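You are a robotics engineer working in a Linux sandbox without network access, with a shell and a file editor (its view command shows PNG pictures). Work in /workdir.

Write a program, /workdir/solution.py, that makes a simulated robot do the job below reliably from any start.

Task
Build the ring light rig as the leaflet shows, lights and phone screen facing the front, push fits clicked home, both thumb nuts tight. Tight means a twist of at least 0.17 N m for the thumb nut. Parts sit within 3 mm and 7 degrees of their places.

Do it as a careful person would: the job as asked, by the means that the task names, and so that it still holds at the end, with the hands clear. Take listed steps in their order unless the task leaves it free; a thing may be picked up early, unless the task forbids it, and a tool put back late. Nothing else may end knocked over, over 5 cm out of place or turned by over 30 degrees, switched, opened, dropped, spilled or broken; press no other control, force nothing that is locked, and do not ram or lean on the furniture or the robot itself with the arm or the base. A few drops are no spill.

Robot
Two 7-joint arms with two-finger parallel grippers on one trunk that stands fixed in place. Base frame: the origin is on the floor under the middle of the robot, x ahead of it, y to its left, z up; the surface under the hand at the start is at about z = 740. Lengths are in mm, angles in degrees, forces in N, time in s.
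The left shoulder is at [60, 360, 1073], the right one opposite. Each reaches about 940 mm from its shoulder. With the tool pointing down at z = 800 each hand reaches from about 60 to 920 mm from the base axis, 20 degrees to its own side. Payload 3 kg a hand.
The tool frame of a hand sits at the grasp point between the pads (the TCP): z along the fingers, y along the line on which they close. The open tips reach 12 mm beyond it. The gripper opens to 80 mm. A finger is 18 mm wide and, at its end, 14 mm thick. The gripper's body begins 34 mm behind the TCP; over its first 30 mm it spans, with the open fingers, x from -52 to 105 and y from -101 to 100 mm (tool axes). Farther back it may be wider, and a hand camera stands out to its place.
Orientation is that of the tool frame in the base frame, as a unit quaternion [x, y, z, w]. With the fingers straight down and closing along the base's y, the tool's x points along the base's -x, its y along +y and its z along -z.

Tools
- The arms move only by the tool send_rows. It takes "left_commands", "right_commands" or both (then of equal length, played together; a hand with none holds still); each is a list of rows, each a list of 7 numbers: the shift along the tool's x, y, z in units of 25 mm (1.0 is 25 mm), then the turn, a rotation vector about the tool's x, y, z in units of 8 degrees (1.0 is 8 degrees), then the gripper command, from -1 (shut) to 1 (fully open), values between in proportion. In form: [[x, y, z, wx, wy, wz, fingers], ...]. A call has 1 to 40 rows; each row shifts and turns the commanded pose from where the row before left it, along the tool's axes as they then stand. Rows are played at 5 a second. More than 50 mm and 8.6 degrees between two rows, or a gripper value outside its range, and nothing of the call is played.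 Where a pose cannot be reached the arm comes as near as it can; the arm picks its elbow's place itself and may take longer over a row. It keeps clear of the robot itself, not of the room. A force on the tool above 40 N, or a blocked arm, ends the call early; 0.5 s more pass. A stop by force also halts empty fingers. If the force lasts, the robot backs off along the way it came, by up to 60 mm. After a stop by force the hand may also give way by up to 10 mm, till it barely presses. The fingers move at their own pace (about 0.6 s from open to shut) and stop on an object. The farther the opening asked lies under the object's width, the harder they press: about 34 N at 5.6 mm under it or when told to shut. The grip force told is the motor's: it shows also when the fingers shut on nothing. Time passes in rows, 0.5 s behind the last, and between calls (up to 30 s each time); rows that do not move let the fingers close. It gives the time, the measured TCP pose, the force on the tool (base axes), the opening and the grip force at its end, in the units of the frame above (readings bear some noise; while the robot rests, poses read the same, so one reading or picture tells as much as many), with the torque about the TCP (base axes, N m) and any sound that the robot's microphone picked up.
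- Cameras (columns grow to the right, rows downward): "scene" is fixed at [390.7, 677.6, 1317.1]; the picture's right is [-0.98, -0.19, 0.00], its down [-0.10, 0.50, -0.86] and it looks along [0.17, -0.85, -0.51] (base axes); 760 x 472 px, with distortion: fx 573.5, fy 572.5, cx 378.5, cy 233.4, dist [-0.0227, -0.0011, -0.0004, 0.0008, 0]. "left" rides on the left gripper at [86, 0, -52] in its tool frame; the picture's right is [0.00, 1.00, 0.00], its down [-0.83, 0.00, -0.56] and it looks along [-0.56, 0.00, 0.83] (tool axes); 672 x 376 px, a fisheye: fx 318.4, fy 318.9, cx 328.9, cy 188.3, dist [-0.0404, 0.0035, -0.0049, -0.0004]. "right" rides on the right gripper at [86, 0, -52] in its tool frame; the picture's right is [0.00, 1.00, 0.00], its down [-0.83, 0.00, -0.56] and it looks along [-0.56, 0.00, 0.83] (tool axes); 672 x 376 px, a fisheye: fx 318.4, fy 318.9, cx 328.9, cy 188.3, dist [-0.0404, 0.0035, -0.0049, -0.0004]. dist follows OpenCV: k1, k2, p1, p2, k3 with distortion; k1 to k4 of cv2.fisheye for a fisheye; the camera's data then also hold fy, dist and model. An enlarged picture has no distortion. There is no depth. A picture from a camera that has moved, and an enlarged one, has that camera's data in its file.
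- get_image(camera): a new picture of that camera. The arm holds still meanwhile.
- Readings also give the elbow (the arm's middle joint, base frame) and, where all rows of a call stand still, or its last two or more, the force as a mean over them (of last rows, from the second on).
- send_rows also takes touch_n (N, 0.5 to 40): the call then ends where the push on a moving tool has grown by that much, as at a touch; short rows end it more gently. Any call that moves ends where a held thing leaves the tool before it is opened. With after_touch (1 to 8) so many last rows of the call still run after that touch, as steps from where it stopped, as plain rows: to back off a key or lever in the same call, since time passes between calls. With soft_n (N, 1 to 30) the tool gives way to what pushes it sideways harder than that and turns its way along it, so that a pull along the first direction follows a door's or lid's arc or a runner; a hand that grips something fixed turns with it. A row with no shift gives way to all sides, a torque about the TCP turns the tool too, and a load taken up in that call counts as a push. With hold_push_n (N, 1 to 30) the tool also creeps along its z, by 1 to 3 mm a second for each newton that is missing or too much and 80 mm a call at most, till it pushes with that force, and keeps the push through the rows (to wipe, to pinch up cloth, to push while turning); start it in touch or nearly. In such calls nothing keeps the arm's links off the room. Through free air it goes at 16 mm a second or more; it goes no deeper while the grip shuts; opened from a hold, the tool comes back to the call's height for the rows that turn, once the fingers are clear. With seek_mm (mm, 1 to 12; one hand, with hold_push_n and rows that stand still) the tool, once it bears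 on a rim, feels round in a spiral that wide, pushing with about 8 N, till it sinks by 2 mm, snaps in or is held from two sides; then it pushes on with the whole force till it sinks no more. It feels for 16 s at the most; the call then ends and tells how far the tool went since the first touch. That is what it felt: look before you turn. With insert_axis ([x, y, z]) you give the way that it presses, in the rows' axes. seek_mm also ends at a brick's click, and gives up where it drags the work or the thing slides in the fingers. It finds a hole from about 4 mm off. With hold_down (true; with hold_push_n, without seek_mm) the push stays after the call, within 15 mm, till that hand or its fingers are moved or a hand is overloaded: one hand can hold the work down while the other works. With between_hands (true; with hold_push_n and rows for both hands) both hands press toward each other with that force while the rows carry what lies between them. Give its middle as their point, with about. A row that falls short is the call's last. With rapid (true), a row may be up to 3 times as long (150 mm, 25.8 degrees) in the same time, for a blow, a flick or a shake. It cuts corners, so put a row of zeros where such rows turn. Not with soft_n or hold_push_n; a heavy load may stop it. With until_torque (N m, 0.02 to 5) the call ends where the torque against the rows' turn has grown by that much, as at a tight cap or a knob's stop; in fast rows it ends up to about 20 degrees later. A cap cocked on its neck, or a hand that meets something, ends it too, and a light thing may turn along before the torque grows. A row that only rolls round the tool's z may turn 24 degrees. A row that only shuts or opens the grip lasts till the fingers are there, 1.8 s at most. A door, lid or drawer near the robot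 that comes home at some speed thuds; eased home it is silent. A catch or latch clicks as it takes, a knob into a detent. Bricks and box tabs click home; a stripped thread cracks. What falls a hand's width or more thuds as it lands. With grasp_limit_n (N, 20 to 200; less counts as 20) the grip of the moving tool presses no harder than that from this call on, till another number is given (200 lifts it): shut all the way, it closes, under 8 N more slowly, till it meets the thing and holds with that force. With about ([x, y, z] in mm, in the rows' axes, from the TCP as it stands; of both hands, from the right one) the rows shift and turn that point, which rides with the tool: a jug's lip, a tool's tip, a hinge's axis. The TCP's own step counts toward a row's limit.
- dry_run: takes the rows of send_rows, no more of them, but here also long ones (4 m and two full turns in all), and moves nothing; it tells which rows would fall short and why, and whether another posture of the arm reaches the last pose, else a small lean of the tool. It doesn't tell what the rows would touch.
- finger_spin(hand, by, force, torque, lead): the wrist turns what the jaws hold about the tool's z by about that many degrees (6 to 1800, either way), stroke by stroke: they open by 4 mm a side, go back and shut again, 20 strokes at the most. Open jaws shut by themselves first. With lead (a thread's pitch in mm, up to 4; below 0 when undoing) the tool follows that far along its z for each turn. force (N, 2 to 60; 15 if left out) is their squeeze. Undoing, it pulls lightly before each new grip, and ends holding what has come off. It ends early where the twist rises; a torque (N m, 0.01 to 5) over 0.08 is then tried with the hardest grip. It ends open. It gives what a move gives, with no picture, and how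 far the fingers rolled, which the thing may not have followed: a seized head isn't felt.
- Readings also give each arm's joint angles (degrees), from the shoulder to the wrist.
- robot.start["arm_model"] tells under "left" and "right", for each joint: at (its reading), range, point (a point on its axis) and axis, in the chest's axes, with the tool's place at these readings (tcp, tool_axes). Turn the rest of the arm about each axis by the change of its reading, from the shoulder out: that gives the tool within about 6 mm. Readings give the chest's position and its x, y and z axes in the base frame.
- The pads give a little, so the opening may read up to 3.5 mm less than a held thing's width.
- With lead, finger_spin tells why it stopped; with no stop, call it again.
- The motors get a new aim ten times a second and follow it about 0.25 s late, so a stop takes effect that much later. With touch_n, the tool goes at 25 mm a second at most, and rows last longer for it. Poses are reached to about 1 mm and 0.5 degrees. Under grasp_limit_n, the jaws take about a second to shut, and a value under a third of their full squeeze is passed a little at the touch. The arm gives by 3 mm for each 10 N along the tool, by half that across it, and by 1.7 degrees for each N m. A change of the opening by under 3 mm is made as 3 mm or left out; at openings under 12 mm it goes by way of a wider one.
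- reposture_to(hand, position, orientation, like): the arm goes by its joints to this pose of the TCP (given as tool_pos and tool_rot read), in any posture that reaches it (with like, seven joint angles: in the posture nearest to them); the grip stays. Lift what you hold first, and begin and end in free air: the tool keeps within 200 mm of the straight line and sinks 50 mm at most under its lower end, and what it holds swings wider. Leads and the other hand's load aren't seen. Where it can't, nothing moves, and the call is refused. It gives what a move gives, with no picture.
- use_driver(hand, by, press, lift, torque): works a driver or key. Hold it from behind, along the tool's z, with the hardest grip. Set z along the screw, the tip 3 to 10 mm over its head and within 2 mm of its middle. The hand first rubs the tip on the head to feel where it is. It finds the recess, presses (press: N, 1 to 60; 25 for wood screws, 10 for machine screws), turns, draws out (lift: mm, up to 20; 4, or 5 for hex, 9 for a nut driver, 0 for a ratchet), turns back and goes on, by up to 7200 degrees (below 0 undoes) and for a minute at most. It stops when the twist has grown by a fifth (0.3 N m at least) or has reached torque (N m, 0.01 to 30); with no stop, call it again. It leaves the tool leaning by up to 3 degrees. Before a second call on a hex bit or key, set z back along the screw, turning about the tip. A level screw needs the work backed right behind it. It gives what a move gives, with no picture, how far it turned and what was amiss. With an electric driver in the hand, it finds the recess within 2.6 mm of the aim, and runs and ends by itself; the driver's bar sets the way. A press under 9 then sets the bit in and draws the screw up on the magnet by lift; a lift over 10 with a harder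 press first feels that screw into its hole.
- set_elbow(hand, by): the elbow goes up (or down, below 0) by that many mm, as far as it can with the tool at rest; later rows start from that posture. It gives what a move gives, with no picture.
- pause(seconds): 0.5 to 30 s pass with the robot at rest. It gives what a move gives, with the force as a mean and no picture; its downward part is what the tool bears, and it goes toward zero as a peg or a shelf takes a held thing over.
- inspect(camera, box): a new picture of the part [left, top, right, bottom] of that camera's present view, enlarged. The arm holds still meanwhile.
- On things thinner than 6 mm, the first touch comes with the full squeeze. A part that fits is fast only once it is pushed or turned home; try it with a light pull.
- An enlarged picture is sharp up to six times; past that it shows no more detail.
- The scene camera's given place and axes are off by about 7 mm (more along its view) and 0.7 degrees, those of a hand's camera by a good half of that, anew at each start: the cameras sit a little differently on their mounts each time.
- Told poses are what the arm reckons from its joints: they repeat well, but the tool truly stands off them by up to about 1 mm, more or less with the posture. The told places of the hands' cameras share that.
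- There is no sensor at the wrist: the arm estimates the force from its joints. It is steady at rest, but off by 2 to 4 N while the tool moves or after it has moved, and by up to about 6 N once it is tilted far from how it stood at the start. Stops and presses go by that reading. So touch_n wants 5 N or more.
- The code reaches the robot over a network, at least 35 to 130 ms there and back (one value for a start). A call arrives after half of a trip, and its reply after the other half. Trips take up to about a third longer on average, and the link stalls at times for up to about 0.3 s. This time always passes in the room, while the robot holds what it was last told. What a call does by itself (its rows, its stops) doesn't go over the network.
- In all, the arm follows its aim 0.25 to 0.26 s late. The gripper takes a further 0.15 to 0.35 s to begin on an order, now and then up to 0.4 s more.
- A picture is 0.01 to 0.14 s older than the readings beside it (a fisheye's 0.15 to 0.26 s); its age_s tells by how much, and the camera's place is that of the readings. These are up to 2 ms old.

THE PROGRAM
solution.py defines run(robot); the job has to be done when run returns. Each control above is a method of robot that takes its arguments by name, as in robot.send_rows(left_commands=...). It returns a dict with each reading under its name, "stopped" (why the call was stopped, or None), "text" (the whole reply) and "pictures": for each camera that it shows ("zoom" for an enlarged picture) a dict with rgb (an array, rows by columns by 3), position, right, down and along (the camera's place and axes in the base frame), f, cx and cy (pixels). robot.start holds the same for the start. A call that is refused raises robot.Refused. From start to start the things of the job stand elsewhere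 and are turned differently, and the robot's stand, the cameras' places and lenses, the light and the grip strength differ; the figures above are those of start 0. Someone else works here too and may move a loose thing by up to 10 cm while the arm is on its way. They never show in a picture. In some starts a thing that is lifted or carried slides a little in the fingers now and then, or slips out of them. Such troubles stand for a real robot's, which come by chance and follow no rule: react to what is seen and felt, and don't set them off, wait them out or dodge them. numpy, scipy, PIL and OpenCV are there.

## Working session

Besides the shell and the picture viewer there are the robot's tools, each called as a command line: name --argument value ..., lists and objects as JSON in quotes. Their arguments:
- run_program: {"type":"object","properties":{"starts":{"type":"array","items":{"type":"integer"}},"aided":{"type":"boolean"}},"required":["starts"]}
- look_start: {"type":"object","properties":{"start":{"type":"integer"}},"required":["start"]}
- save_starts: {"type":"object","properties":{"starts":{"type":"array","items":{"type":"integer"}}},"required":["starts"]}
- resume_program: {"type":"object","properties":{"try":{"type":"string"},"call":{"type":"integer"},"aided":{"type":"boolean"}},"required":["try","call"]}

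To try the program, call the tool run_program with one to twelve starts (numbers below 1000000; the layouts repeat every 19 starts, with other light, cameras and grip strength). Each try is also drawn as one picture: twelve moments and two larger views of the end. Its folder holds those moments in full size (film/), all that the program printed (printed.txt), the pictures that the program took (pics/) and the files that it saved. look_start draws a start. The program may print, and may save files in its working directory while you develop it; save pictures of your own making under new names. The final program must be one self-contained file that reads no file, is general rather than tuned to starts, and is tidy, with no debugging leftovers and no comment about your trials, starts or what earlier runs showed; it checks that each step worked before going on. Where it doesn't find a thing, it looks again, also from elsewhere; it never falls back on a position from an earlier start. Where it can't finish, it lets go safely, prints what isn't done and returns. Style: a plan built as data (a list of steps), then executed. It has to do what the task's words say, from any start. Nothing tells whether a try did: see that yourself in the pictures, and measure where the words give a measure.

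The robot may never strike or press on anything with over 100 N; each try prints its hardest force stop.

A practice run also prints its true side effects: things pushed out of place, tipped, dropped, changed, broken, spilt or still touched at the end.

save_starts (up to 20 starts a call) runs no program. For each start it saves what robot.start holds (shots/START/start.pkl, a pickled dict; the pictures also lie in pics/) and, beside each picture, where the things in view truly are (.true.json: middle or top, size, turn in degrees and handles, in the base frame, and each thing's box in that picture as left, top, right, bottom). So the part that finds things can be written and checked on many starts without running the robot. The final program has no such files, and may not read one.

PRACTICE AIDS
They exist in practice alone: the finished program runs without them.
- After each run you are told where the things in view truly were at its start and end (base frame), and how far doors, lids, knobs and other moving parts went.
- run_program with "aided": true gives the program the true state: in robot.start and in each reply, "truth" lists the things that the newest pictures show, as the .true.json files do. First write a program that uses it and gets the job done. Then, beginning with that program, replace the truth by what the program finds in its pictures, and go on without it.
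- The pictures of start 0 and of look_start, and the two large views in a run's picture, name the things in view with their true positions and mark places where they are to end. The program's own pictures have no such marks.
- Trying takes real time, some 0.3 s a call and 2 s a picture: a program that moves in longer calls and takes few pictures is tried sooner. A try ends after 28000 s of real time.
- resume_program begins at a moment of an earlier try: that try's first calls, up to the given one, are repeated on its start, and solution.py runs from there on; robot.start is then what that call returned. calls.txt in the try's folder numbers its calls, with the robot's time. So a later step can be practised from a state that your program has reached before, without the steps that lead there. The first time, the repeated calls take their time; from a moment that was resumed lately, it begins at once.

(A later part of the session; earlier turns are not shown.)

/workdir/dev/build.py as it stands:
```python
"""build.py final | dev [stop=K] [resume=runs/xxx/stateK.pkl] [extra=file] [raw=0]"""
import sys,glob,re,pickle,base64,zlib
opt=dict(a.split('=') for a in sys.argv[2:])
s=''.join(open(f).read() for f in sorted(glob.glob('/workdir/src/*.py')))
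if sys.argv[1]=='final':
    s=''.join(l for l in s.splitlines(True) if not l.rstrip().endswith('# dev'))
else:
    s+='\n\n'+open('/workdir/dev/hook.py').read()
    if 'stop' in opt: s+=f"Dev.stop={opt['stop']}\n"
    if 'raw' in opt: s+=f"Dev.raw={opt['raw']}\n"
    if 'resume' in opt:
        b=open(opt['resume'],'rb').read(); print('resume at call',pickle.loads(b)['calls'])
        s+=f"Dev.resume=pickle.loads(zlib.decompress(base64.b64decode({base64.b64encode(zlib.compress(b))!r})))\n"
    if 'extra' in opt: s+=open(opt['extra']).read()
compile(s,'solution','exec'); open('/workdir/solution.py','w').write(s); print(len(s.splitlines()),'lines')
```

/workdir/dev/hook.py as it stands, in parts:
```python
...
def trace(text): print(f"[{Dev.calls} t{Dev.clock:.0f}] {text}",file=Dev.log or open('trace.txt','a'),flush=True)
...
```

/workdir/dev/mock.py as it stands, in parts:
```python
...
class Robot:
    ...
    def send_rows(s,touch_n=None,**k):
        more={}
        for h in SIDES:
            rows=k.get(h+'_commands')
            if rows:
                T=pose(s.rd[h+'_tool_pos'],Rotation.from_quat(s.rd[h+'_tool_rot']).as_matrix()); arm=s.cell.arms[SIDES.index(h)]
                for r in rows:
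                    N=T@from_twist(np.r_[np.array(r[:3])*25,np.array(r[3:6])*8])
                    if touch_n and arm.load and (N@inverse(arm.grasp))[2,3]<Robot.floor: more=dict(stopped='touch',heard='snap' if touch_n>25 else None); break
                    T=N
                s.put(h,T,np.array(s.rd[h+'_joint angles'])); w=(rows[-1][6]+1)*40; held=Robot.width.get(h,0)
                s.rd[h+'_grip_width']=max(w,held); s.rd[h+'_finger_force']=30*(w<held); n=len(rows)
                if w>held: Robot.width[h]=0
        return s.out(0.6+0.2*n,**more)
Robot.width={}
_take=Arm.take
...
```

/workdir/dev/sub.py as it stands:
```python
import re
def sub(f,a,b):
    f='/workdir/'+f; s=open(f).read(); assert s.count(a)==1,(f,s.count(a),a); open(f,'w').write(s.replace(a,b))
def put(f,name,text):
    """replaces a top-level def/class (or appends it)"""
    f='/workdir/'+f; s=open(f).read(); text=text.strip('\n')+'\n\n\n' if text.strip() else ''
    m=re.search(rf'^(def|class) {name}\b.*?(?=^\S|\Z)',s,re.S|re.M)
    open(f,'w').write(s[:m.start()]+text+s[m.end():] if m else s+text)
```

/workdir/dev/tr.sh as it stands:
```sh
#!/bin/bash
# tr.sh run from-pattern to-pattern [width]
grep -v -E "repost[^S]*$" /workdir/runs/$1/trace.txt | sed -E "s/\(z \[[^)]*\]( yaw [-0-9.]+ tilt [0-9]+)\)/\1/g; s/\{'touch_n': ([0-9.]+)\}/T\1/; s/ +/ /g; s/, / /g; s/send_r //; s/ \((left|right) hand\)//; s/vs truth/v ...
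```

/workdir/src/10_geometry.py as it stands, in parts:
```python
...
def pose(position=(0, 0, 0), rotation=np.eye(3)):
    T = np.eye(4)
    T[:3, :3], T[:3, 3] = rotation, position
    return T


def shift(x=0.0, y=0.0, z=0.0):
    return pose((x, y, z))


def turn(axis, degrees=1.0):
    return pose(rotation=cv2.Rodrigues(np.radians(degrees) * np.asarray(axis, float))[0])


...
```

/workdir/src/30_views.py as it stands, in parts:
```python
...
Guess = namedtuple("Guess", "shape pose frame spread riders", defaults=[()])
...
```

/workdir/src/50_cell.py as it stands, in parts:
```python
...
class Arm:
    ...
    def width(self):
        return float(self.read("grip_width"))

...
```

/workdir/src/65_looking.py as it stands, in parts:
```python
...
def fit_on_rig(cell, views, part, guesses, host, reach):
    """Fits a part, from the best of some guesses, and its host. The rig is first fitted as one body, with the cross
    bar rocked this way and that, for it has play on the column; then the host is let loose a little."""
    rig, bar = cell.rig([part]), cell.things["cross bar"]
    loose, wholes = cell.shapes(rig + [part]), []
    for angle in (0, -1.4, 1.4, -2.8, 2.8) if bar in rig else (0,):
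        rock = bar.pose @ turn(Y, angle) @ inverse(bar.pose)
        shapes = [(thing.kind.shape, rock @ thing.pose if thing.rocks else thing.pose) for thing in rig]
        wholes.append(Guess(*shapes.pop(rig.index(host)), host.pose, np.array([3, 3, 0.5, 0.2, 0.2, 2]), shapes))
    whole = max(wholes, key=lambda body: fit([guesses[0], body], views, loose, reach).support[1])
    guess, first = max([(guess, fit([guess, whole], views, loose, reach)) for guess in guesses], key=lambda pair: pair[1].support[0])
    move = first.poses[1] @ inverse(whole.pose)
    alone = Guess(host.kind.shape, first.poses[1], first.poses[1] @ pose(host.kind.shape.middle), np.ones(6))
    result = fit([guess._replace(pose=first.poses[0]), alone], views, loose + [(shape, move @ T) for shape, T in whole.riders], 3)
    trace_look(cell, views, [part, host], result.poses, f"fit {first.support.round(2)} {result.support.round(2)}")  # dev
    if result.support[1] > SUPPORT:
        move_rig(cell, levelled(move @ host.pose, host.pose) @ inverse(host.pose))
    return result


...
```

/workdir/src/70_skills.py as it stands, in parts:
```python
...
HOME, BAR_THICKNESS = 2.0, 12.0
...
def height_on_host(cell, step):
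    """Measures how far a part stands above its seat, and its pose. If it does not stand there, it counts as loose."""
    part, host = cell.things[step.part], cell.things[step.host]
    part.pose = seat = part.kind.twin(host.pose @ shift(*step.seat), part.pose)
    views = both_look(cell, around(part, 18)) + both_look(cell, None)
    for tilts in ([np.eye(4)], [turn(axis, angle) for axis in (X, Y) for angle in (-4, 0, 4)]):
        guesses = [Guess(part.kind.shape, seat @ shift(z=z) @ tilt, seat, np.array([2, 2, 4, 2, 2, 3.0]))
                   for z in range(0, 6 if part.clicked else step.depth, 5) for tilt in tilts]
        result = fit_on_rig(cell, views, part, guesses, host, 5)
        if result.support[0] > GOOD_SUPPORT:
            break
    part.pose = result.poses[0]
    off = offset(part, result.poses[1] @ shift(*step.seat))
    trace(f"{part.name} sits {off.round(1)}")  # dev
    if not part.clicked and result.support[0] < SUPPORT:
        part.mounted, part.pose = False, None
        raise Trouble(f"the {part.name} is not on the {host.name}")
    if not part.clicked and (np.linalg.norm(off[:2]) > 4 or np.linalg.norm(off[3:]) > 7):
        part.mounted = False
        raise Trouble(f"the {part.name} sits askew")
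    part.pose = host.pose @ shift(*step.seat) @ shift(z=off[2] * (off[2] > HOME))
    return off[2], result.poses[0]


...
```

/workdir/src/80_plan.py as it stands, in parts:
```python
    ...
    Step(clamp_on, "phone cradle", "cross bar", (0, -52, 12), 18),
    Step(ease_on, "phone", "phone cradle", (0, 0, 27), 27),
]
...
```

View /tmp/a.png

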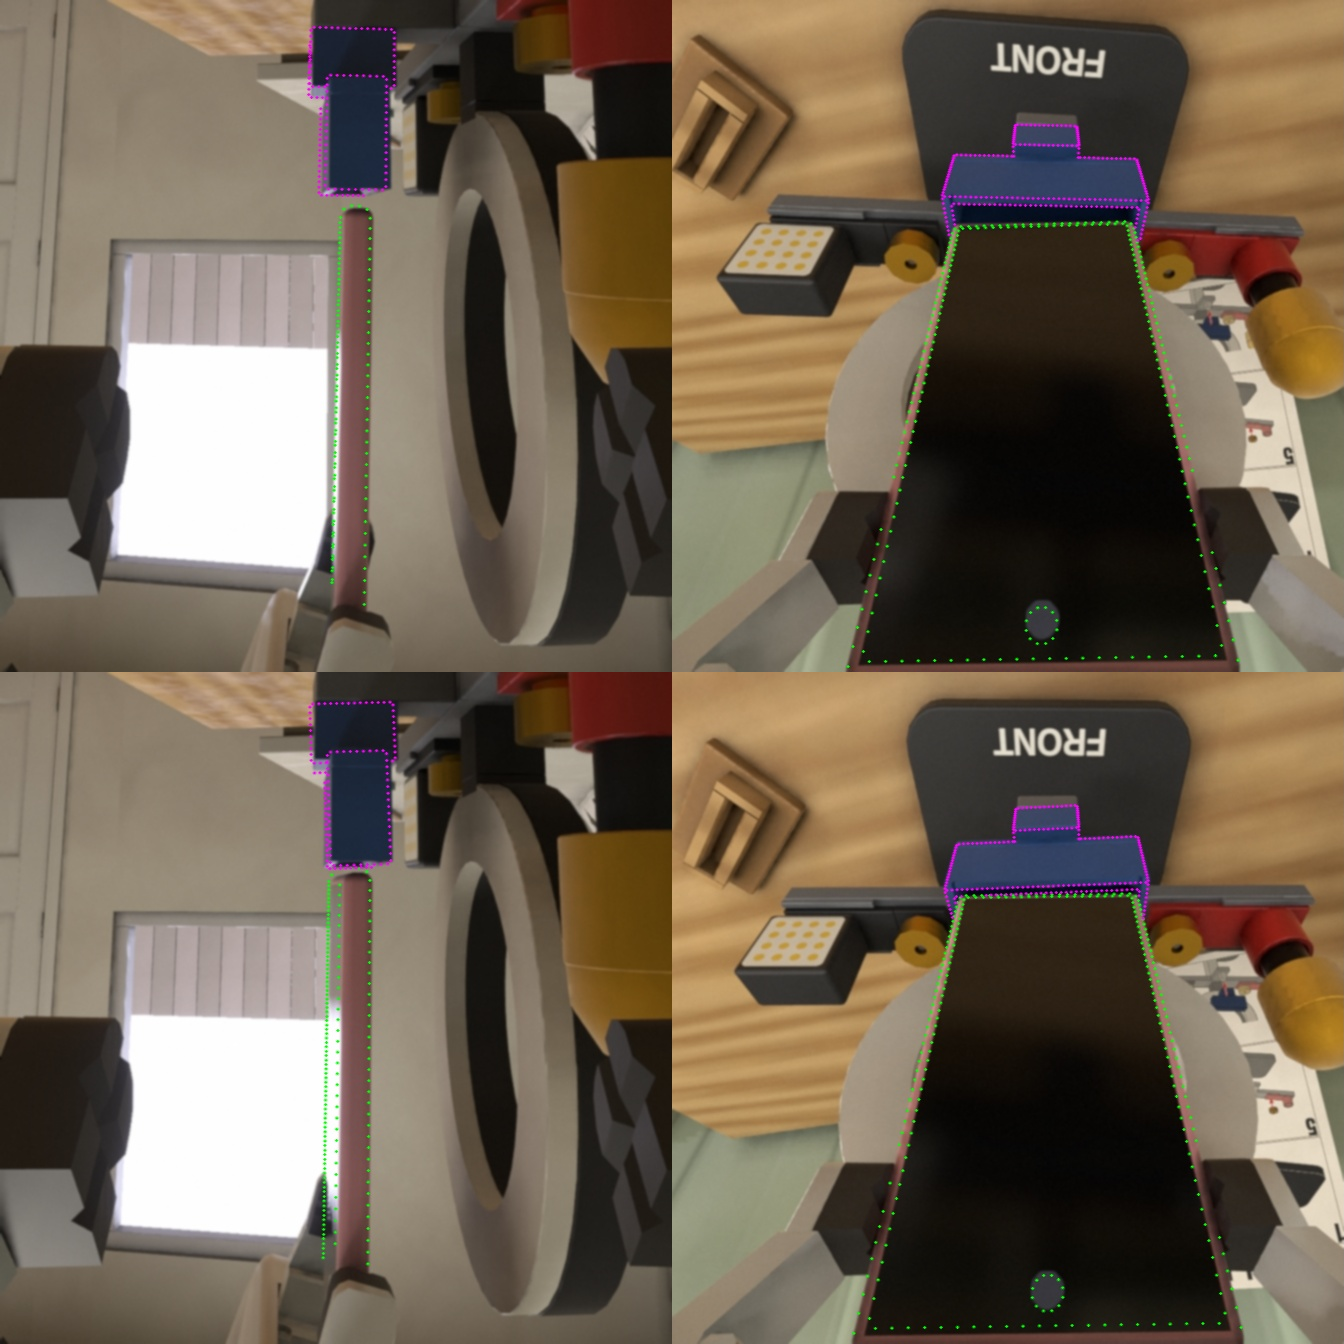

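```bash
cd /workdir && cat > /tmp/ed.py <<'EOF'
from sub import *
sub('src/70_skills.py',"part.pose = host.pose @ shift(*step.seat) @ shift(z=off[2] * (off[2] > HOME))","part.pose = host.pose @ shift(*step.seat) @ shift(z=off[2] * (off[2] > HOME)) @ turn(Z, np.clip(off[5], -4, 4))")
sub('src/65_looking.py',"""    alone = Guess(host.kind.shape, first.poses[1], first.poses[1] @ pose(host.kind.shape.middle), np.ones(6))
""","""    tilt = 1.0 if host is bar else 0.05
    alone = Guess(host.kind.shape, first.poses[1], first.poses[1] @ pose(host.kind.shape.middle), np.array([1, 1, 1, tilt, tilt, 1]))
""")
sub('src/80_plan.py','"phone cradle", (0, 0, 27), 27)','"phone cradle", (0, 0, 26), 28)')
sub('dev/mock.py',"                if w>held: Robot.width[h]=0\n","                if w>held: Robot.width[h]=0\n                if not arm.load and (w==0 or (touch_n or 0)>15): more['heard']='snap'\n")
EOF
PYTHONPATH=dev python3 /tmp/ed.py && timeout 500 python3 dev/mock.py runs/022_start1/state11.pkl; python3 dev/build.py dev
```

```text
== start runs/022_start1/state11.pkl
r 4.3 r 0.8 
done: calls 45 repostures 14 clock 1439 cpu 5 base [ 731. -220. -105.]
2278 lines
```

run_program --starts '[0,2,3,5]' --aided true

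```text
start 0: the program ran to its end; ended at 1486 s after 731 calls; force stops 0; side effects: rl shield is still touched; picture: runs/024_start0/film.png
truly, at the start (base frame, mm): weighted base middle [657.0, -228.0, 761.0], turned 176.0 degrees; cross bar middle [736.0, 108.0, 756.0], turned 96.0 degrees; microphone holder middle [618.0, 104.0, 756.0], turned 28.0 degrees; fill light middle [469.0, 69.0, 766.0], turned -107.0 degrees; pink phone middle [807.0, -416.0, 823.0], turned -121.0 degrees; square column middle [486.0, -412.0, 802.0], turned -116.0 degrees; thumb nut middle [513.0, -171.0, 748.0], turned -102.0 degrees; thumb nut middle [471.0, -267.0, 748.0], turned 29.0 degrees; microphone middle [811.0, -160.0, 751.0], turned -176.0 degrees; foam windshield middle [590.0, -104.0, 758.0], turned 126.0 degrees; ring light middle [603.0, -602.0, 752.0], turned -56.0 degrees; phone cradle middle [638.0, -390.0, 753.0], turned 110.0 degrees
truly, at the end (base frame, mm): weighted base middle [497.0, 252.0, 761.0], turned -107.0 degrees; cross bar middle [484.0, 255.0, 866.0], turned -105.0 degrees; microphone holder middle [534.0, 345.0, 878.0], turned -105.0 degrees; fill light middle [479.0, 148.0, 888.0], turned -106.0 degrees; pink phone middle [807.0, -416.0, 823.0], turned -121.0 degrees; square column middle [507.0, 249.0, 822.0], turned -17.0 degrees; thumb nut middle [526.0, 316.0, 876.0], turned -71.0 degrees; thumb nut middle [488.0, 181.0, 876.0], turned 75.0 degrees; microphone middle [540.0, 369.0, 904.0], turned -163.0 degrees; foam windshield middle [379.0, 475.0, 1123.0], turned -175.0 degrees; ring light middle [603.0, -602.0, 752.0], turned -56.0 degrees; phone cradle middle [638.0, -390.0, 753.0], turned 110.0 degrees
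first thumb nut: the robot refused: row 1 steps farther than a row can; nothing moved
foam windshield: the foam windshield has slid too far in the fingers
foam windshield: the foam windshield has slid in the fingers
foam windshield: the foam windshield is not on the microphone
foam windshield: not found: foam windshield
foam windshield: not found: foam windshield
Not done: foam windshield, ring light, phone cradle, phone

start 2: the program ran to its end; ended at 1396 s after 663 calls; force stops 0; side effects: none; picture: runs/024_start2/film.png
truly, at the start (base frame, mm): weighted base middle [674.0, -246.0, 761.0], turned 179.0 degrees; cross bar middle [687.0, 94.0, 756.0], turned 106.0 degrees; microphone holder middle [564.0, -358.0, 756.0], turned -7.0 degrees; fill light middle [516.0, 88.0, 766.0], turned -154.0 degrees; pink phone middle [718.0, -420.0, 823.0], turned -66.0 degrees; square column middle [478.0, -417.0, 802.0], turned -86.0 degrees; thumb nut middle [539.0, -226.0, 748.0], turned -50.0 degrees; thumb nut middle [428.0, -228.0, 748.0], turned -82.0 degrees; microphone middle [733.0, -116.0, 751.0], turned -47.0 degrees; foam windshield middle [558.0, -114.0, 758.0], turned 12.0 degrees; ring light middle [603.0, -592.0, 752.0], turned -88.0 degrees; phone cradle middle [425.0, -525.0, 753.0], turned 1.0 degrees; phone rest middle [718.0, -420.0, 755.0], turned -66.0 degrees
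truly, at the end (base frame, mm): weighted base middle [384.0, 117.0, 760.0], turned -160.0 degrees; cross bar middle [376.0, 131.0, 864.0], turned -160.0 degrees; microphone holder middle [478.0, 142.0, 879.0], turned -161.0 degrees; fill light middle [286.0, 73.0, 884.0], turned -161.0 degrees; pink phone middle [718.0, -420.0, 823.0], turned -66.0 degrees; square column middle [386.0, 108.0, 821.0], turned -70.0 degrees; thumb nut middle [450.0, 132.0, 877.0], turned -64.0 degrees; thumb nut middle [318.0, 84.0, 873.0], turned -103.0 degrees; microphone middle [501.0, 150.0, 906.0], turned -40.0 degrees; foam windshield middle [613.0, 260.0, 758.0], turned 179.0 degrees; ring light middle [603.0, -592.0, 752.0], turned -88.0 degrees; phone cradle middle [425.0, -525.0, 753.0], turned 1.0 degrees
foam windshield: the foam windshield cannot be made out in the fingers
foam windshield: the microphone cannot be made out
foam windshield: the foam windshield cannot be made out in the fingers
foam windshield: the foam windshield is no longer where it was
foam windshield: the foam windshield cannot be made out in the fingers
Not done: foam windshield, ring light, phone cradle, phone

start 3: the program ran to its end; ended at 2873 s after 1050 calls; force stops 1, the hardest at 41 N; side effects: none; picture: runs/024_start3/film.png
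truly, at the start (base frame, mm): weighted base middle [750.0, -257.0, 761.0], turned -74.0 degrees; cross bar middle [804.0, 95.0, 756.0], turned 91.0 degrees; microphone holder middle [547.0, -122.0, 756.0], turned 48.0 degrees; fill light middle [643.0, 71.0, 766.0], turned 6.0 degrees; pink phone middle [778.0, -444.0, 823.0], turned -79.0 degrees; square column middle [487.0, -346.0, 802.0], turned -65.0 degrees; thumb nut middle [653.0, -94.0, 748.0], turned -8.0 degrees; thumb nut middle [540.0, -261.0, 748.0], turned -155.0 degrees; microphone middle [502.0, -8.0, 751.0], turned -51.0 degrees; foam windshield middle [706.0, 227.0, 758.0], turned -140.0 degrees; ring light middle [683.0, -593.0, 752.0], turned -90.0 degrees; phone cradle middle [673.0, -424.0, 753.0], turned 21.0 degrees; phone rest middle [778.0, -444.0, 755.0], turned -79.0 degrees; leaflet middle [1008.0, -273.0, 873.0], turned -101.0 degrees
truly, at the end (base frame, mm): weighted base middle [765.0, -195.0, 761.0], turned -60.0 degrees; cross bar middle [753.0, -203.0, 865.0], turned -59.0 degrees; microphone holder middle [722.0, -105.0, 878.0], turned -59.0 degrees; fill light middle [1004.0, 161.0, 754.0], turned -128.0 degrees; pink phone middle [727.0, -217.0, 959.0], turned -59.0 degrees; square column middle [773.0, -190.0, 822.0], turned -60.0 degrees; thumb nut middle [809.0, -250.0, 876.0], turned -12.0 degrees; thumb nut middle [737.0, -130.0, 876.0], turned 152.0 degrees; microphone middle [709.0, -83.0, 903.0], turned -153.0 degrees; foam windshield middle [709.0, -83.0, 936.0], turned 90.0 degrees; ring light middle [773.0, -190.0, 955.0], turned -60.0 degrees; phone cradle middle [728.0, -217.0, 889.0], turned 121.0 degrees
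first thumb nut: the first thumb nut slipped out of the fingers
first thumb nut: the first thumb nut is not tight yet
first thumb nut: the first thumb nut is not tight yet
first thumb nut: the first thumb nut is not tight yet
first thumb nut: the first thumb nut is not tight yet
microphone: the microphone has not clicked home
foam windshield: the foam windshield cannot be made out in the fingers
the fingers shut to 26 mm and did not find the foam windshield
Not done: first thumb nut

start 5: the program ran to its end; ended at 997 s after 401 calls; force stops 0; side effects: none; picture: runs/024_start5/film.png
truly, at the start (base frame, mm): weighted base middle [627.0, -161.0, 761.0], turned -96.0 degrees; cross bar middle [713.0, 151.0, 756.0], turned -89.0 degrees; microphone holder middle [492.0, -71.0, 756.0], turned 65.0 degrees; fill light middle [568.0, 115.0, 766.0], turned -1.0 degrees; pink phone middle [630.0, -342.0, 823.0], turned -66.0 degrees; square column middle [451.0, -309.0, 802.0], turned -119.0 degrees; thumb nut middle [511.0, -285.0, 748.0], turned 36.0 degrees; thumb nut middle [460.0, -199.0, 748.0], turned 17.0 degrees; microphone middle [847.0, 17.0, 751.0], turned -104.0 degrees; foam windshield middle [620.0, 6.0, 758.0], turned 170.0 degrees; ring light middle [676.0, -547.0, 752.0], turned -76.0 degrees; phone cradle middle [735.0, -342.0, 753.0], turned 108.0 degrees; phone rest middle [630.0, -342.0, 755.0], turned -66.0 degrees; leaflet middle [921.0, -261.0, 873.0], turned -86.0 degrees
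truly, at the end (base frame, mm): weighted base middle [706.0, -95.0, 761.0], turned -106.0 degrees; cross bar middle [693.0, -91.0, 866.0], turned -107.0 degrees; microphone holder middle [744.0, -3.0, 882.0], turned -106.0 degrees; fill light middle [686.0, -199.0, 884.0], turned -106.0 degrees; pink phone middle [630.0, -342.0, 823.0], turned -66.0 degrees; square column middle [716.0, -98.0, 822.0], turned -106.0 degrees; thumb nut middle [696.0, -166.0, 874.0], turned 75.0 degrees; thumb nut middle [736.0, -31.0, 879.0], turned 38.0 degrees; microphone middle [847.0, 17.0, 751.0], turned -104.0 degrees; foam windshield middle [620.0, 6.0, 758.0], turned 170.0 degrees; ring light middle [676.0, -547.0, 752.0], turned -76.0 degrees; phone cradle middle [735.0, -342.0, 753.0], turned 108.0 degrees
microphone: no hand can get at the microphone
microphone: no hand can get at the microphone
microphone: no hand can get at the microphone
microphone: no hand can get at the microphone
microphone: no hand can get at the microphone
Not done: microphone, foam windshield, ring light, phone cradle, phone
```

```bash
cd /workdir && cat > dev/ov.sh <<'EOF'
#!/bin/bash
# ov.sh run : overview of a trace
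grep -E "=====|PRINT|route|base at|HEARD (pop|thud)|REFUSED|sits|left the tool|force on the tool (is|was|rose)|blocked" /workdir/runs/$1/trace.txt | sed -E "s/ +/ /g; s/, / /g; s/\(cpu [0-9]+\)//; s/ t[0-9]+\]/]/" | grep -v "base at" | cut -c1-${2:-130}
EOF
chmod +x dev/ov.sh; dev/ov.sh 024_start0; grep "base at" runs/024_start0/trace.txt | cut -d: -f1- | sed -E 's/.*base at//' | tr '\n' ';'
```

```text
[0] ===== step 0 table 
[32] ===== step 1 base 
[32] route right 0.0 grasp [ 0. 10. 34.] [ 0. 0. -1.] w16
[50] ===== step 2 column 
[50] route right 0.0 grasp [ 0. 0. 105.] [ 0. -0. -1.] w14
[86] column sits [-0.1 0.5 0.6 -0.1 -0.1 0.2]
[86] ===== step 3 cross bar 
[86] route left 0.9 grasp [-28. 0. 16.] [ 0. 0. -1.] w36
[168] cross bar sits [-0.3 -0.3 -0.3 0.2 0. 0. ]
[168] ===== step 4 microphone holder 
[168] route left 0.7 grasp [-56. 0. 25.] [ 0. 0. -1.] w30
[204] microphone holder sits [ 0.9 -0.4 -0.1 -0.1 0.1 -0.1]
[204] ===== step 5 fill light 
[204] route right 0.2 grasp [50. 0. 36.] [-0.3 0. -1. ] w26
[238] fill light sits [-1.6 0.4 1. 1.2 0.9 0.7]
[238] ===== step 6 first thumb nut 
[238] route left 1.0 grasp [ 0. 0. 21.] [ 0. -0. -1.] w25
[276] first thumb nut sits [-0.3 0.1 6.2 -0.1 -0.1 -0. ]
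[338] REFUSED send_rows row 1 steps farther than a row can; nothing moved {} from [[-2.0 4.9 7.7 143.8 -1.8 31.4 -102.4] [16.3 46.
[338] PRINT first thumb nut: the robot refused: row 1 steps farther than a row can; nothing moved
[345] first thumb nut sits [-0.4 0.2 0.1 -0.1 -0.1 0. ]
[362] first thumb nut sits [-0.2 0.1 0.1 -0.1 -0.2 -0. ]
[362] ===== step 7 second thumb nut 
[362] route left 1.0 grasp [ 0. 0. 21.] [ 0. -0. -1.] w25
[403] second thumb nut sits [-0. -0.1 6.1 -0.1 0.3 -0. ]
[472] second thumb nut sits [-0.1 -0.1 0. -0.1 0.2 0. ]
[472] ===== step 8 microphone 
[472] route right 5.6 grasp [ 0. -9. 43.] [ 0. 1. -0.] w22
[510] microphone sits [ 0.6 -0.7 0.9 0.4 -1.2 -0. ]
[510] ===== step 9 foam windshield 
[510] route right 1.5 grasp [ 0. 0. 22.] [ 0. 0.7 -0.7] w38
[518] r send_r 1 -> [588.9 -103.4 758.9] F[0.3 -0.8 1.1] M[-0.07 -0.11 0.02] w34.3/0 STOP row 1 (right hand): the held thing left 
[558] PRINT foam windshield: the foam windshield has slid too far in the fingers
[566] PRINT foam windshield: the foam windshield has slid in the fingers
[575] route left 0.0 grasp [ 0. 0. 22.] [ 0. -0. -1.] w38
[583] l send_r 1 -> [520.8 -217.6 762.2] F[-0.6 -0.2 0.4] M[0.01 -0.17 0.11] w33.5/0 STOP row 1 (left hand): the held thing left t
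[674] foam windshield sits [-10.1 -1.2 17.2 0.6 -0.4 -0. ]
[674] PRINT foam windshield: the foam windshield is not on the microphone
[701] PRINT foam windshield: not found: foam windshield
[727] PRINT foam windshield: not found: foam windshield
[730] PRINT Not done: foam windshield ring light phone cradle phone
 [ 656. -229.  176.]: 242.1; [ 675. -215.  -60.]: 1044.0; [ 675. -230.  -90.]: 212.7; [ 660. -200. -120.]: 222.6; [ 630. -230.  -75.]: 1018.9; [ 720. -275.  -60.]: 231.8; [ 690. -155.  -90.]: 72.1; [ 720. -260. -120.]: 1013.4; [ 540.  235. -120.]: 68.5; [540. 235. -60.]: 1026.8; [555. 250. -90.]: 1027.4; [ 495.  250. -105.]: 60.7; [825.  -5. -90.]: 1016.7; [510. 265. -75.]: 63.5;
```

```bash
cd /workdir && for s in 0 2 3 5; do stat -c '%y %n' runs/024_start$s/state0.pkl runs/024_start$s/trace.txt runs/024_start$s/film.png | cut -c12-19,36-; grep "=====" runs/024_start$s/trace.txt | tail -1;  grep -c -E "get_image|inspect" runs/024_start$s/calls.txt; done; dev/tr.sh 024_start0 "step 3" "step 4" 150 | grep -v -E "^\[[0-9]+\] [lr] " | sed -E 's/: .*//' | head -50
```

```text
00:02:46 runs/024_start0/state0.pkl
00:45:58 runs/024_start0/trace.txt
00:00:00 runs/024_start0/film.png
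[510 t1145] ===== step 9 foam windshield (cpu 220)
215
00:02:46 runs/024_start2/state0.pkl
00:43:41 runs/024_start2/trace.txt
00:00:00 runs/024_start2/film.png
[488 t1090] ===== step 9 foam windshield (cpu 203)
193
00:02:46 runs/024_start3/state0.pkl
01:26:19 runs/024_start3/trace.txt
00:00:00 runs/024_start3/film.png
[1015 t2809] ===== step 12 phone (cpu 354)
241
00:02:40 runs/024_start5/state0.pkl
00:33:29 runs/024_start5/trace.txt
00:00:00 runs/024_start5/film.png
[398 t987] ===== step 8 microphone (cpu 341)
97
[86] ===== step 3 cross bar (cpu 159)
[86] route left 0.9 grasp [-28. 0. 16.] [ 0. 0. -1.] w36
[92] #9 locate
[104] #10 fit [0.62 0.67] [0.63 0.67]
[104] cross bar off [ 2.5 -0.3 63.8 0.7 -0.2 -0.2]
[112] #11 fit [0.63 0.7 ] [0.63 0.66]
[112] cross bar off [-0.3 -0.4 39.9 -0.1 -0.3 -0.1]
[117] lowered [-0.1 0.4 32.2 0. 0.3 -0.3]
[118] pushed [-0.4 -0.5 30.5 -0.1 -0. -0.1]
[124] #12 fit [0.61 0.69] [0.61 0.65]
[124] cross bar off [ 0.5 1. 44. 0.2 0.1 0.1]
[132] #13 fit [0.62 0.7 ] [0.62 0.66]
[132] cross bar off [-0.4 0.1 39.8 -0.2 -0.1 -0.1]
[139] lowered [ 0.6 -0.7 32.2 0.2 0.2 -0.1]
[140] pushed [ 0.4 -0.9 32. 0.2 -0.1 -0.2]
[146] #14 fit [0.6 0.69] [0.6 0.66]
[146] cross bar off [ 1.2 0.6 44.4 0.2 -0.1 -0.2]
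[154] #15 fit [0.62 0.69] [0.62 0.65]
[154] cross bar off [ 0.2 -0.1 40.3 -0.2 -0.2 -0.3]
[161] lowered [-0. 0.2 -0.2 -0. 0.1 0. ]
[161] pushed [-0. 0.2 -0.2 -0. 0.1 0. ]
[168] #16 fit [0.57 0.56] [0.57 0.57]
[168] cross bar sits [-0.3 -0.3 -0.3 0.2 0. 0. ]
```

```bash
cd /workdir && for k in 0 1 2 3 4 5 6 7 8 9 10 11 12; do echo $(stat -c '%y' runs/024_start3/state$k.pkl | cut -c12-19) $(grep "===== step $k " runs/024_start3/trace.txt); done; echo; for k in 0 1 2 6 7 8 9; do echo $(stat -c '%y' runs/016_start1/state$k.pkl | cut -c12-19) $(grep "===== step $k " runs/016_start1/trace.txt); done; stat -c '%y' runs/023_start1/state11.pkl runs/023_start1/trace.txt; nproc; uptime; ps aux --sort=-%cpu | head -5 | cut -c1-150
```

```text
00:02:46 [0 t0] ===== step 0 table (cpu 1)
00:04:49 [31 t82] ===== step 1 base (cpu 32)
00:08:58 [46 t136] ===== step 2 column (cpu 132)
00:10:10 [82 t181] ===== step 3 cross bar (cpu 136)
00:11:35 [117 t233] ===== step 4 microphone holder (cpu 145)
00:12:53 [151 t276] ===== step 5 fill light (cpu 153)
00:13:57 [182 t317] ===== step 6 first thumb nut (cpu 160)
01:03:14 [643 t2034] ===== step 7 second thumb nut (cpu 218)
01:12:27 [758 t2372] ===== step 8 microphone (cpu 232)
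01:16:15 [814 t2494] ===== step 9 foam windshield (cpu 269)
01:21:03 [923 t2666] ===== step 10 ring light (cpu 321)
01:22:39 [958 t2722] ===== step 11 phone cradle (cpu 331)
01:24:43 [1015 t2809] ===== step 12 phone (cpu 354)

22:02:56 [0 t0] ===== step 0 table (cpu 1)
22:04:10 [32 t73] ===== step 1 base (cpu 20)
22:05:48 [49 t134] ===== step 2 column (cpu 71)
22:09:30 [165 t307] ===== step 6 first thumb nut (cpu 83)
22:16:56 [269 t640] ===== step 7 second thumb nut (cpu 89)
22:29:36 [375 t1159] ===== step 8 microphone (cpu 97)
22:31:08 [404 t1217] ===== step 9 foam windshield (cpu 104)
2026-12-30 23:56:55.880232343 +0000
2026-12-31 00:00:38.455217254 +0000
2
 01:40:18 up 16:10,  0 users,  load average: 0.00, 0.01, 0.04
USER       PID %CPU %MEM    VSZ   RSS TTY      STAT START   TIME COMMAND
agent     6715  7.1  0.0   6064  3280 ?        S    01:40   0:00 bash /dev/fd/3
root         1  0.2  0.3  66028 13900 ?        S<Ll Dec30   2:11 /process_api --firecracker-init --addr 0.0.0.0:2024 --max-ws-buffer-size 32768 --bloc
root      6496  0.2  0.0      0     0 ?        I    01:12   0:03 [kdamond.0]
```

```bash
cd /workdir && dev/tr.sh 024_start0 "step 9" "not on the mic" 175 | sed -E 's/ M\[[^]]*\]//; s/foam windshield/foam/g; s/; microphone .*//; s/the held thing left the tool.*/LEFT/' | head -120
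```

```text
[510] ===== step 9 foam (cpu 220)
[510] route right 1.5 grasp [ 0. 0. 22.] [ 0. 0.7 -0.7] w38
[513] r 1 -> [618.0 -143.4 808.0] F[0.3 -1.0 0.3] w54.0/0
[515] #40 locate: foam [ 589.8 -104.2 758.8] vs [-0.2 -0.2 0.8] yaw 126.0 tilt 88
[516] r 4 T8.0 -> [588.8 -103.2 759.0] F[0.2 -0.8 0.7] w54.0/0
[517] r 1 -> [588.9 -103.4 758.9] F[0.2 -0.7 1.1] w38.1/0
[518] r 1 -> [588.9 -103.4 758.9] F[0.3 -0.8 1.1] w34.3/0 STOP row 1: LEFT
[519] r 5 -> [588.8 -103.5 799.3] F[-1.1 -0.1 0.2] w34.3/1
[528] #41 fit [0.43 0.43] [0.51 0.64]: foam [539.8 368.2 993. ] vs [-0.2 1.2 1. ] yaw -135.0 tilt 2
[528] foam off [-1.4 2.4 56.4 2.3 0.5 0. ]
[529] r 4 T8.0 -> [539.5 364.4 966.7] F[-0.1 -1.1 -0.9] w34.3/1
[534] #42 fit [0.52 0.42] [0.53 0.7 ]: foam [538.7 365.8 968.5] vs [-1.3 0.8 0.5] yaw -135.0 tilt 0
[534] foam off [ 0.1 -0.7 31.8 0.5 -0.1 -0. ]
[535] r 1 T8.0 -> [539.3 365.6 963.7] F[0.0 -0.9 -1.0] w34.3/1
[537] r 1 T8.0 -> [540.7 365.3 962.7] F[0.4 -1.3 -0.4] w34.3/1
[539] r 16 T8.0 -> [540.7 365.1 939.7] F[1.0 0.3 0.4] w34.3/1
[544] #43 fit [0.13 0.43] [0.18 0.75]: foam [541.5 367.6 940.8] vs [ 2.5 3.6 -11.2] yaw -136.0 tilt 14
[544] #44 fit [0.3 0.43] [0.46 0.75]: foam [539.9 365. 952.5] vs [0.9 1. 0.5] yaw -136.0 tilt 14
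[544] lowered [-0. 3.2 18.6 17. -0.1 0. ]
[545] r 3 -> [540.4 365.1 958.4] F[-0.5 -1.1 -1.9] w34.3/0
[550] #45 fit [0.61 0.41] [0.61 0.7 ]: foam [537.7 363.8 966.9] vs [-0.3 -0.2 1.9] yaw -136.0 tilt 14
[550] foam off [-0.6 1.5 31.1 14.9 -0.7 0. ]
[551] r 5 T8.0 -> [542.8 366.0 959.2] F[0.5 0.1 0.1] w34.4/1
[553] r 1 T8.0 -> [542.1 365.9 960.3] F[0.6 -0.3 0.5] w34.3/1
[558] #46 fit [0.67 0.42] [0.65 0.68]: foam [539.3 363.8 964.3] vs [ 0.3 -0.2 0.3] yaw -137.0 tilt 8
[558] foam off [-0.2 -0.8 28.4 7.1 0.7 0. ]
[558] PRINT foam: the foam has slid too far in the fingers
[563] l 1 -> [620.0 -114.9 907.5] F[-2.1 -2.6 1.5] w52.5/0
[566] #47 handover [array([0.4]) array([0.64]) array([0.64]) array([0.65]) array([0.25])]: foam [ 589. -183.7 884.1] vs [-1. 0.3 0.1] yaw -42.0 tilt 46
[566] PRINT foam: the foam has slid in the fingers
[570] r 4 T8.0 -> [530.2 -212.6 770.9] F[0.7 -0.5 0.2] w34.4/1
[571] r 14 T8.0 -> [529.5 -212.9 752.3] F[-1.2 -1.0 2.5] w34.3/1
[572] r 1 -> [529.6 -213.0 752.3] F[-2.6 -1.6 4.3] w52.2/0
[573] r 6 -> [530.1 -212.6 811.0] F[0.2 -0.6 -0.2] w52.2/0
[575] #48 locate: foam [ 520.6 -217.5 763. ] vs [-1.4 -0.5 0. ] yaw -150.0 tilt 0
[575] route left 0.0 grasp [ 0. 0. 22.] [ 0. -0. -1.] w38
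[578] l 1 -> [520.4 -217.5 831.7] F[-1.2 -0.9 -0.1] w52.5/0
[580] #49 locate: foam [ 520.8 -217.4 763. ] vs [-1.2 -0.4 0. ] yaw -150.0 tilt 0
[581] l 4 T8.0 -> [520.8 -217.6 762.3] F[-0.7 -0.2 0.4] w52.5/0
[582] l 1 -> [520.8 -217.6 762.2] F[-0.6 -0.2 0.4] w38.5/0
[583] l 1 -> [520.8 -217.6 762.2] F[-0.6 -0.2 0.4] w33.5/0 STOP row 1: LEFT
[584] l 4 -> [520.7 -217.2 802.4] F[-0.5 -0.4 -2.5] w33.5/1
[593] #50 fit [0.5 0.49] [0.52 0.56]: foam [541.2 367.9 990.8] vs [-1.8 1.9 -0.2] yaw -106.0 tilt 0
[593] foam off [ 4. -0.9 54.3 1. 1.4 0. ]
[594] l 3 T8.0 -> [546.1 363.5 968.8] F[-1.4 -1.1 0.0] w33.5/1
[596] l 1 T8.0 -> [546.2 362.8 968.0] F[-1.4 -1.2 -0.9] w33.5/1
[601] #51 fit [0.47 0.47] [0.49 0.6 ]: foam [545.3 365.3 968.3] vs [-1.7 1.3 -0.7] yaw -108.0 tilt 2
[601] foam off [-0.3 -0.5 32. -1.4 -0. -0. ]
[602] l 1 T8.0 -> [546.3 363.3 964.9] F[-1.9 -0.7 -2.7] w33.5/1
[604] l 16 T8.0 -> [545.0 363.9 941.7] F[-2.8 -0.3 1.2] w33.7/2
[609] #52 fit [0.59 0.47] [0.57 0.61]: foam [544.9 368.4 950.6] vs [-1.1 2.4 -1.4] yaw -102.0 tilt 0
[609] lowered [ 0.3 -1. 16.4 -0.9 1.3 -0. ]
[610] l 3 -> [544.2 361.7 958.2] F[-3.5 -2.4 -9.8] w34.4/3
[615] #53 fit [0.54 0.47] [0.55 0.56]: foam [543.8 363.9 962.8] vs [-1.2 1.9 -0.2] yaw -101.0 tilt 1
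[615] foam off [-0.4 -0.5 19.6 2.2 -0.1 -0. ]
[616] l 2 T8.0 -> [544.9 361.9 974.4] F[0.6 -0.7 -4.0] w36.1/10
[618] l 1 T8.0 -> [544.0 360.7 973.2] F[-0.3 -0.1 -2.2] w36.1/10
[623] #54 fit [0.65 0.48] [0.67 0.59]: foam [542.7 360.8 977. ] vs [-1.3 0.8 0. ] yaw -100.0 tilt 2
[623] foam off [-0.4 5.9 40.8 -1.7 1.1 0. ]
[624] l 2 T8.0 -> [545.9 366.2 960.6] F[-1.8 -0.4 -0.5] w36.3/10
[626] l 1 T8.0 -> [546.2 367.5 960.6] F[-2.0 -1.2 -1.6] w36.3/10
[631] #55 fit [0.67 0.48] [0.7 0.6]: foam [545.1 367. 964.6] vs [-0.9 -0. 0.6] yaw -101.0 tilt 0
[631] foam off [-0.2 0.2 28.4 0.9 0.1 -0. ]
[632] l 1 T8.0 -> [546.5 367.5 960.7] F[-2.7 -2.0 -1.9] w36.3/10
[634] l 1 T8.0 -> [546.8 366.1 960.7] F[-2.8 -2.5 -1.3] w36.3/10
[636] l 16 T8.0 -> [548.1 366.6 952.5] F[-2.1 3.0 2.2] w36.3/10 STOP row 9: touch
[641] #56 fit [0.64 0.48] [0.67 0.62]: foam [546.9 366.5 956.3] vs [-1.1 0.5 0.3] yaw -101.0 tilt 1
[641] lowered [-0.4 1.1 22.2 -2. -0.8 0. ]
[642] l 2 -> [547.2 366.0 968.0] F[-1.6 0.4 -2.6] w36.3/10
[647] #57 fit [0.67 0.47] [0.69 0.62]: foam [545.9 365.9 971.5] vs [-1.1 -0.1 0.5] yaw -101.0 tilt 1
[647] foam off [-0.2 0.3 35. -0.2 -0.5 0. ]
[648] l 1 T8.0 -> [547.1 366.2 965.6] F[-0.4 0.2 -2.2] w36.3/10
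[650] l 1 T8.0 -> [547.0 366.2 964.3] F[-1.0 -0.6 -2.0] w36.3/10
[655] #58 fit [0.67 0.47] [0.7 0.62]: foam [545.8 366. 968.1] vs [-1.2 0. 0.1] yaw -101.0 tilt 0
[655] foam off [-0.4 0.4 31.6 -0.1 -0. 0. ]
[656] l 1 T8.0 -> [546.8 367.2 961.3] F[-0.5 -2.1 0.1] w36.3/10
[658] l 1 T8.0 -> [546.5 368.2 960.9] F[-1.3 -1.8 -0.7] w36.3/10
[660] l 1 T8.0 -> [545.5 368.1 961.1] F[-0.7 -0.8 -0.5] w36.3/10
[662] l 16 T8.0 -> [545.6 368.1 937.0] F[-0.4 -1.6 0.5] w36.3/10
[667] #59 fit [0.63 0.49] [0.68 0.67]: foam [544.6 368. 940.5] vs [-1.4 -0. 0.5] yaw -101.0 tilt 0
[667] lowered [ 0.5 -0.6 4.3 0. 0.1 -0. ]
[668] l 1 -> [545.7 367.9 937.2] F[-0.1 -1.3 0.2] w49.1/0
[669] l 5 -> [547.7 368.0 997.4] F[-1.1 -0.4 -1.3] w49.1/0
[674] #60 fit [0.15 0.5 ] [0.17 0.64]: foam [549.2 367.5 952.9] vs [ 8.2 -1.5 -47.1] yaw -101.0 tilt 0
[674] #61 fit [0.16 0.5 ] [0.16 0.64]: foam [549.2 367.7 953.1] vs [ 8.2 -1.3 -46.9] yaw -101.0 tilt 0
[674] foam sits [-10.1 -1.2 17.2 0.6 -0.4 -0. ]
```

```bash
cd /workdir && cat > dev/pics.py <<'EOF'
"""pics.py run k k k... [hNNN] [all] -> /tmp/a.png (only the first two views of each look unless 'all')"""
import sys,cv2,numpy as np
args=sys.argv[2:]
h=next((int(a[1:]) for a in args if a[0]=='h'),400)
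ks=[a for a in args if a[0].isdigit()]
ims=[cv2.imread(f'/workdir/runs/{sys.argv[1]}/look{int(k):03}.jpg') for k in ks]
if 'all' not in args: ims=[i[:,:1344] for i in ims]
ims=[cv2.putText(cv2.resize(i,(i.shape[1]*h//i.shape[0],h),interpolation=cv2.INTER_AREA),k,(5,20),0,0.7,(255,255,255),2) for i,k in zip(ims,ks)]
rows=[[]]
for i in ims:
    if sum(j.shape[1] for j in rows[-1])+i.shape[1]>1650 and rows[-1]: rows.append([])
    rows[-1].append(i)
rows=[np.hstack(r) for r in rows]; w=max(r.shape[1] for r in rows)
cv2.imwrite('/tmp/a.png',np.vstack([np.pad(r,((0,0),(0,w-r.shape[1]),(0,0))) for r in rows]))
EOF
python3 dev/pics.py 024_start0 42 44 52 54 56 60 h390
```

```text
(no output)
```

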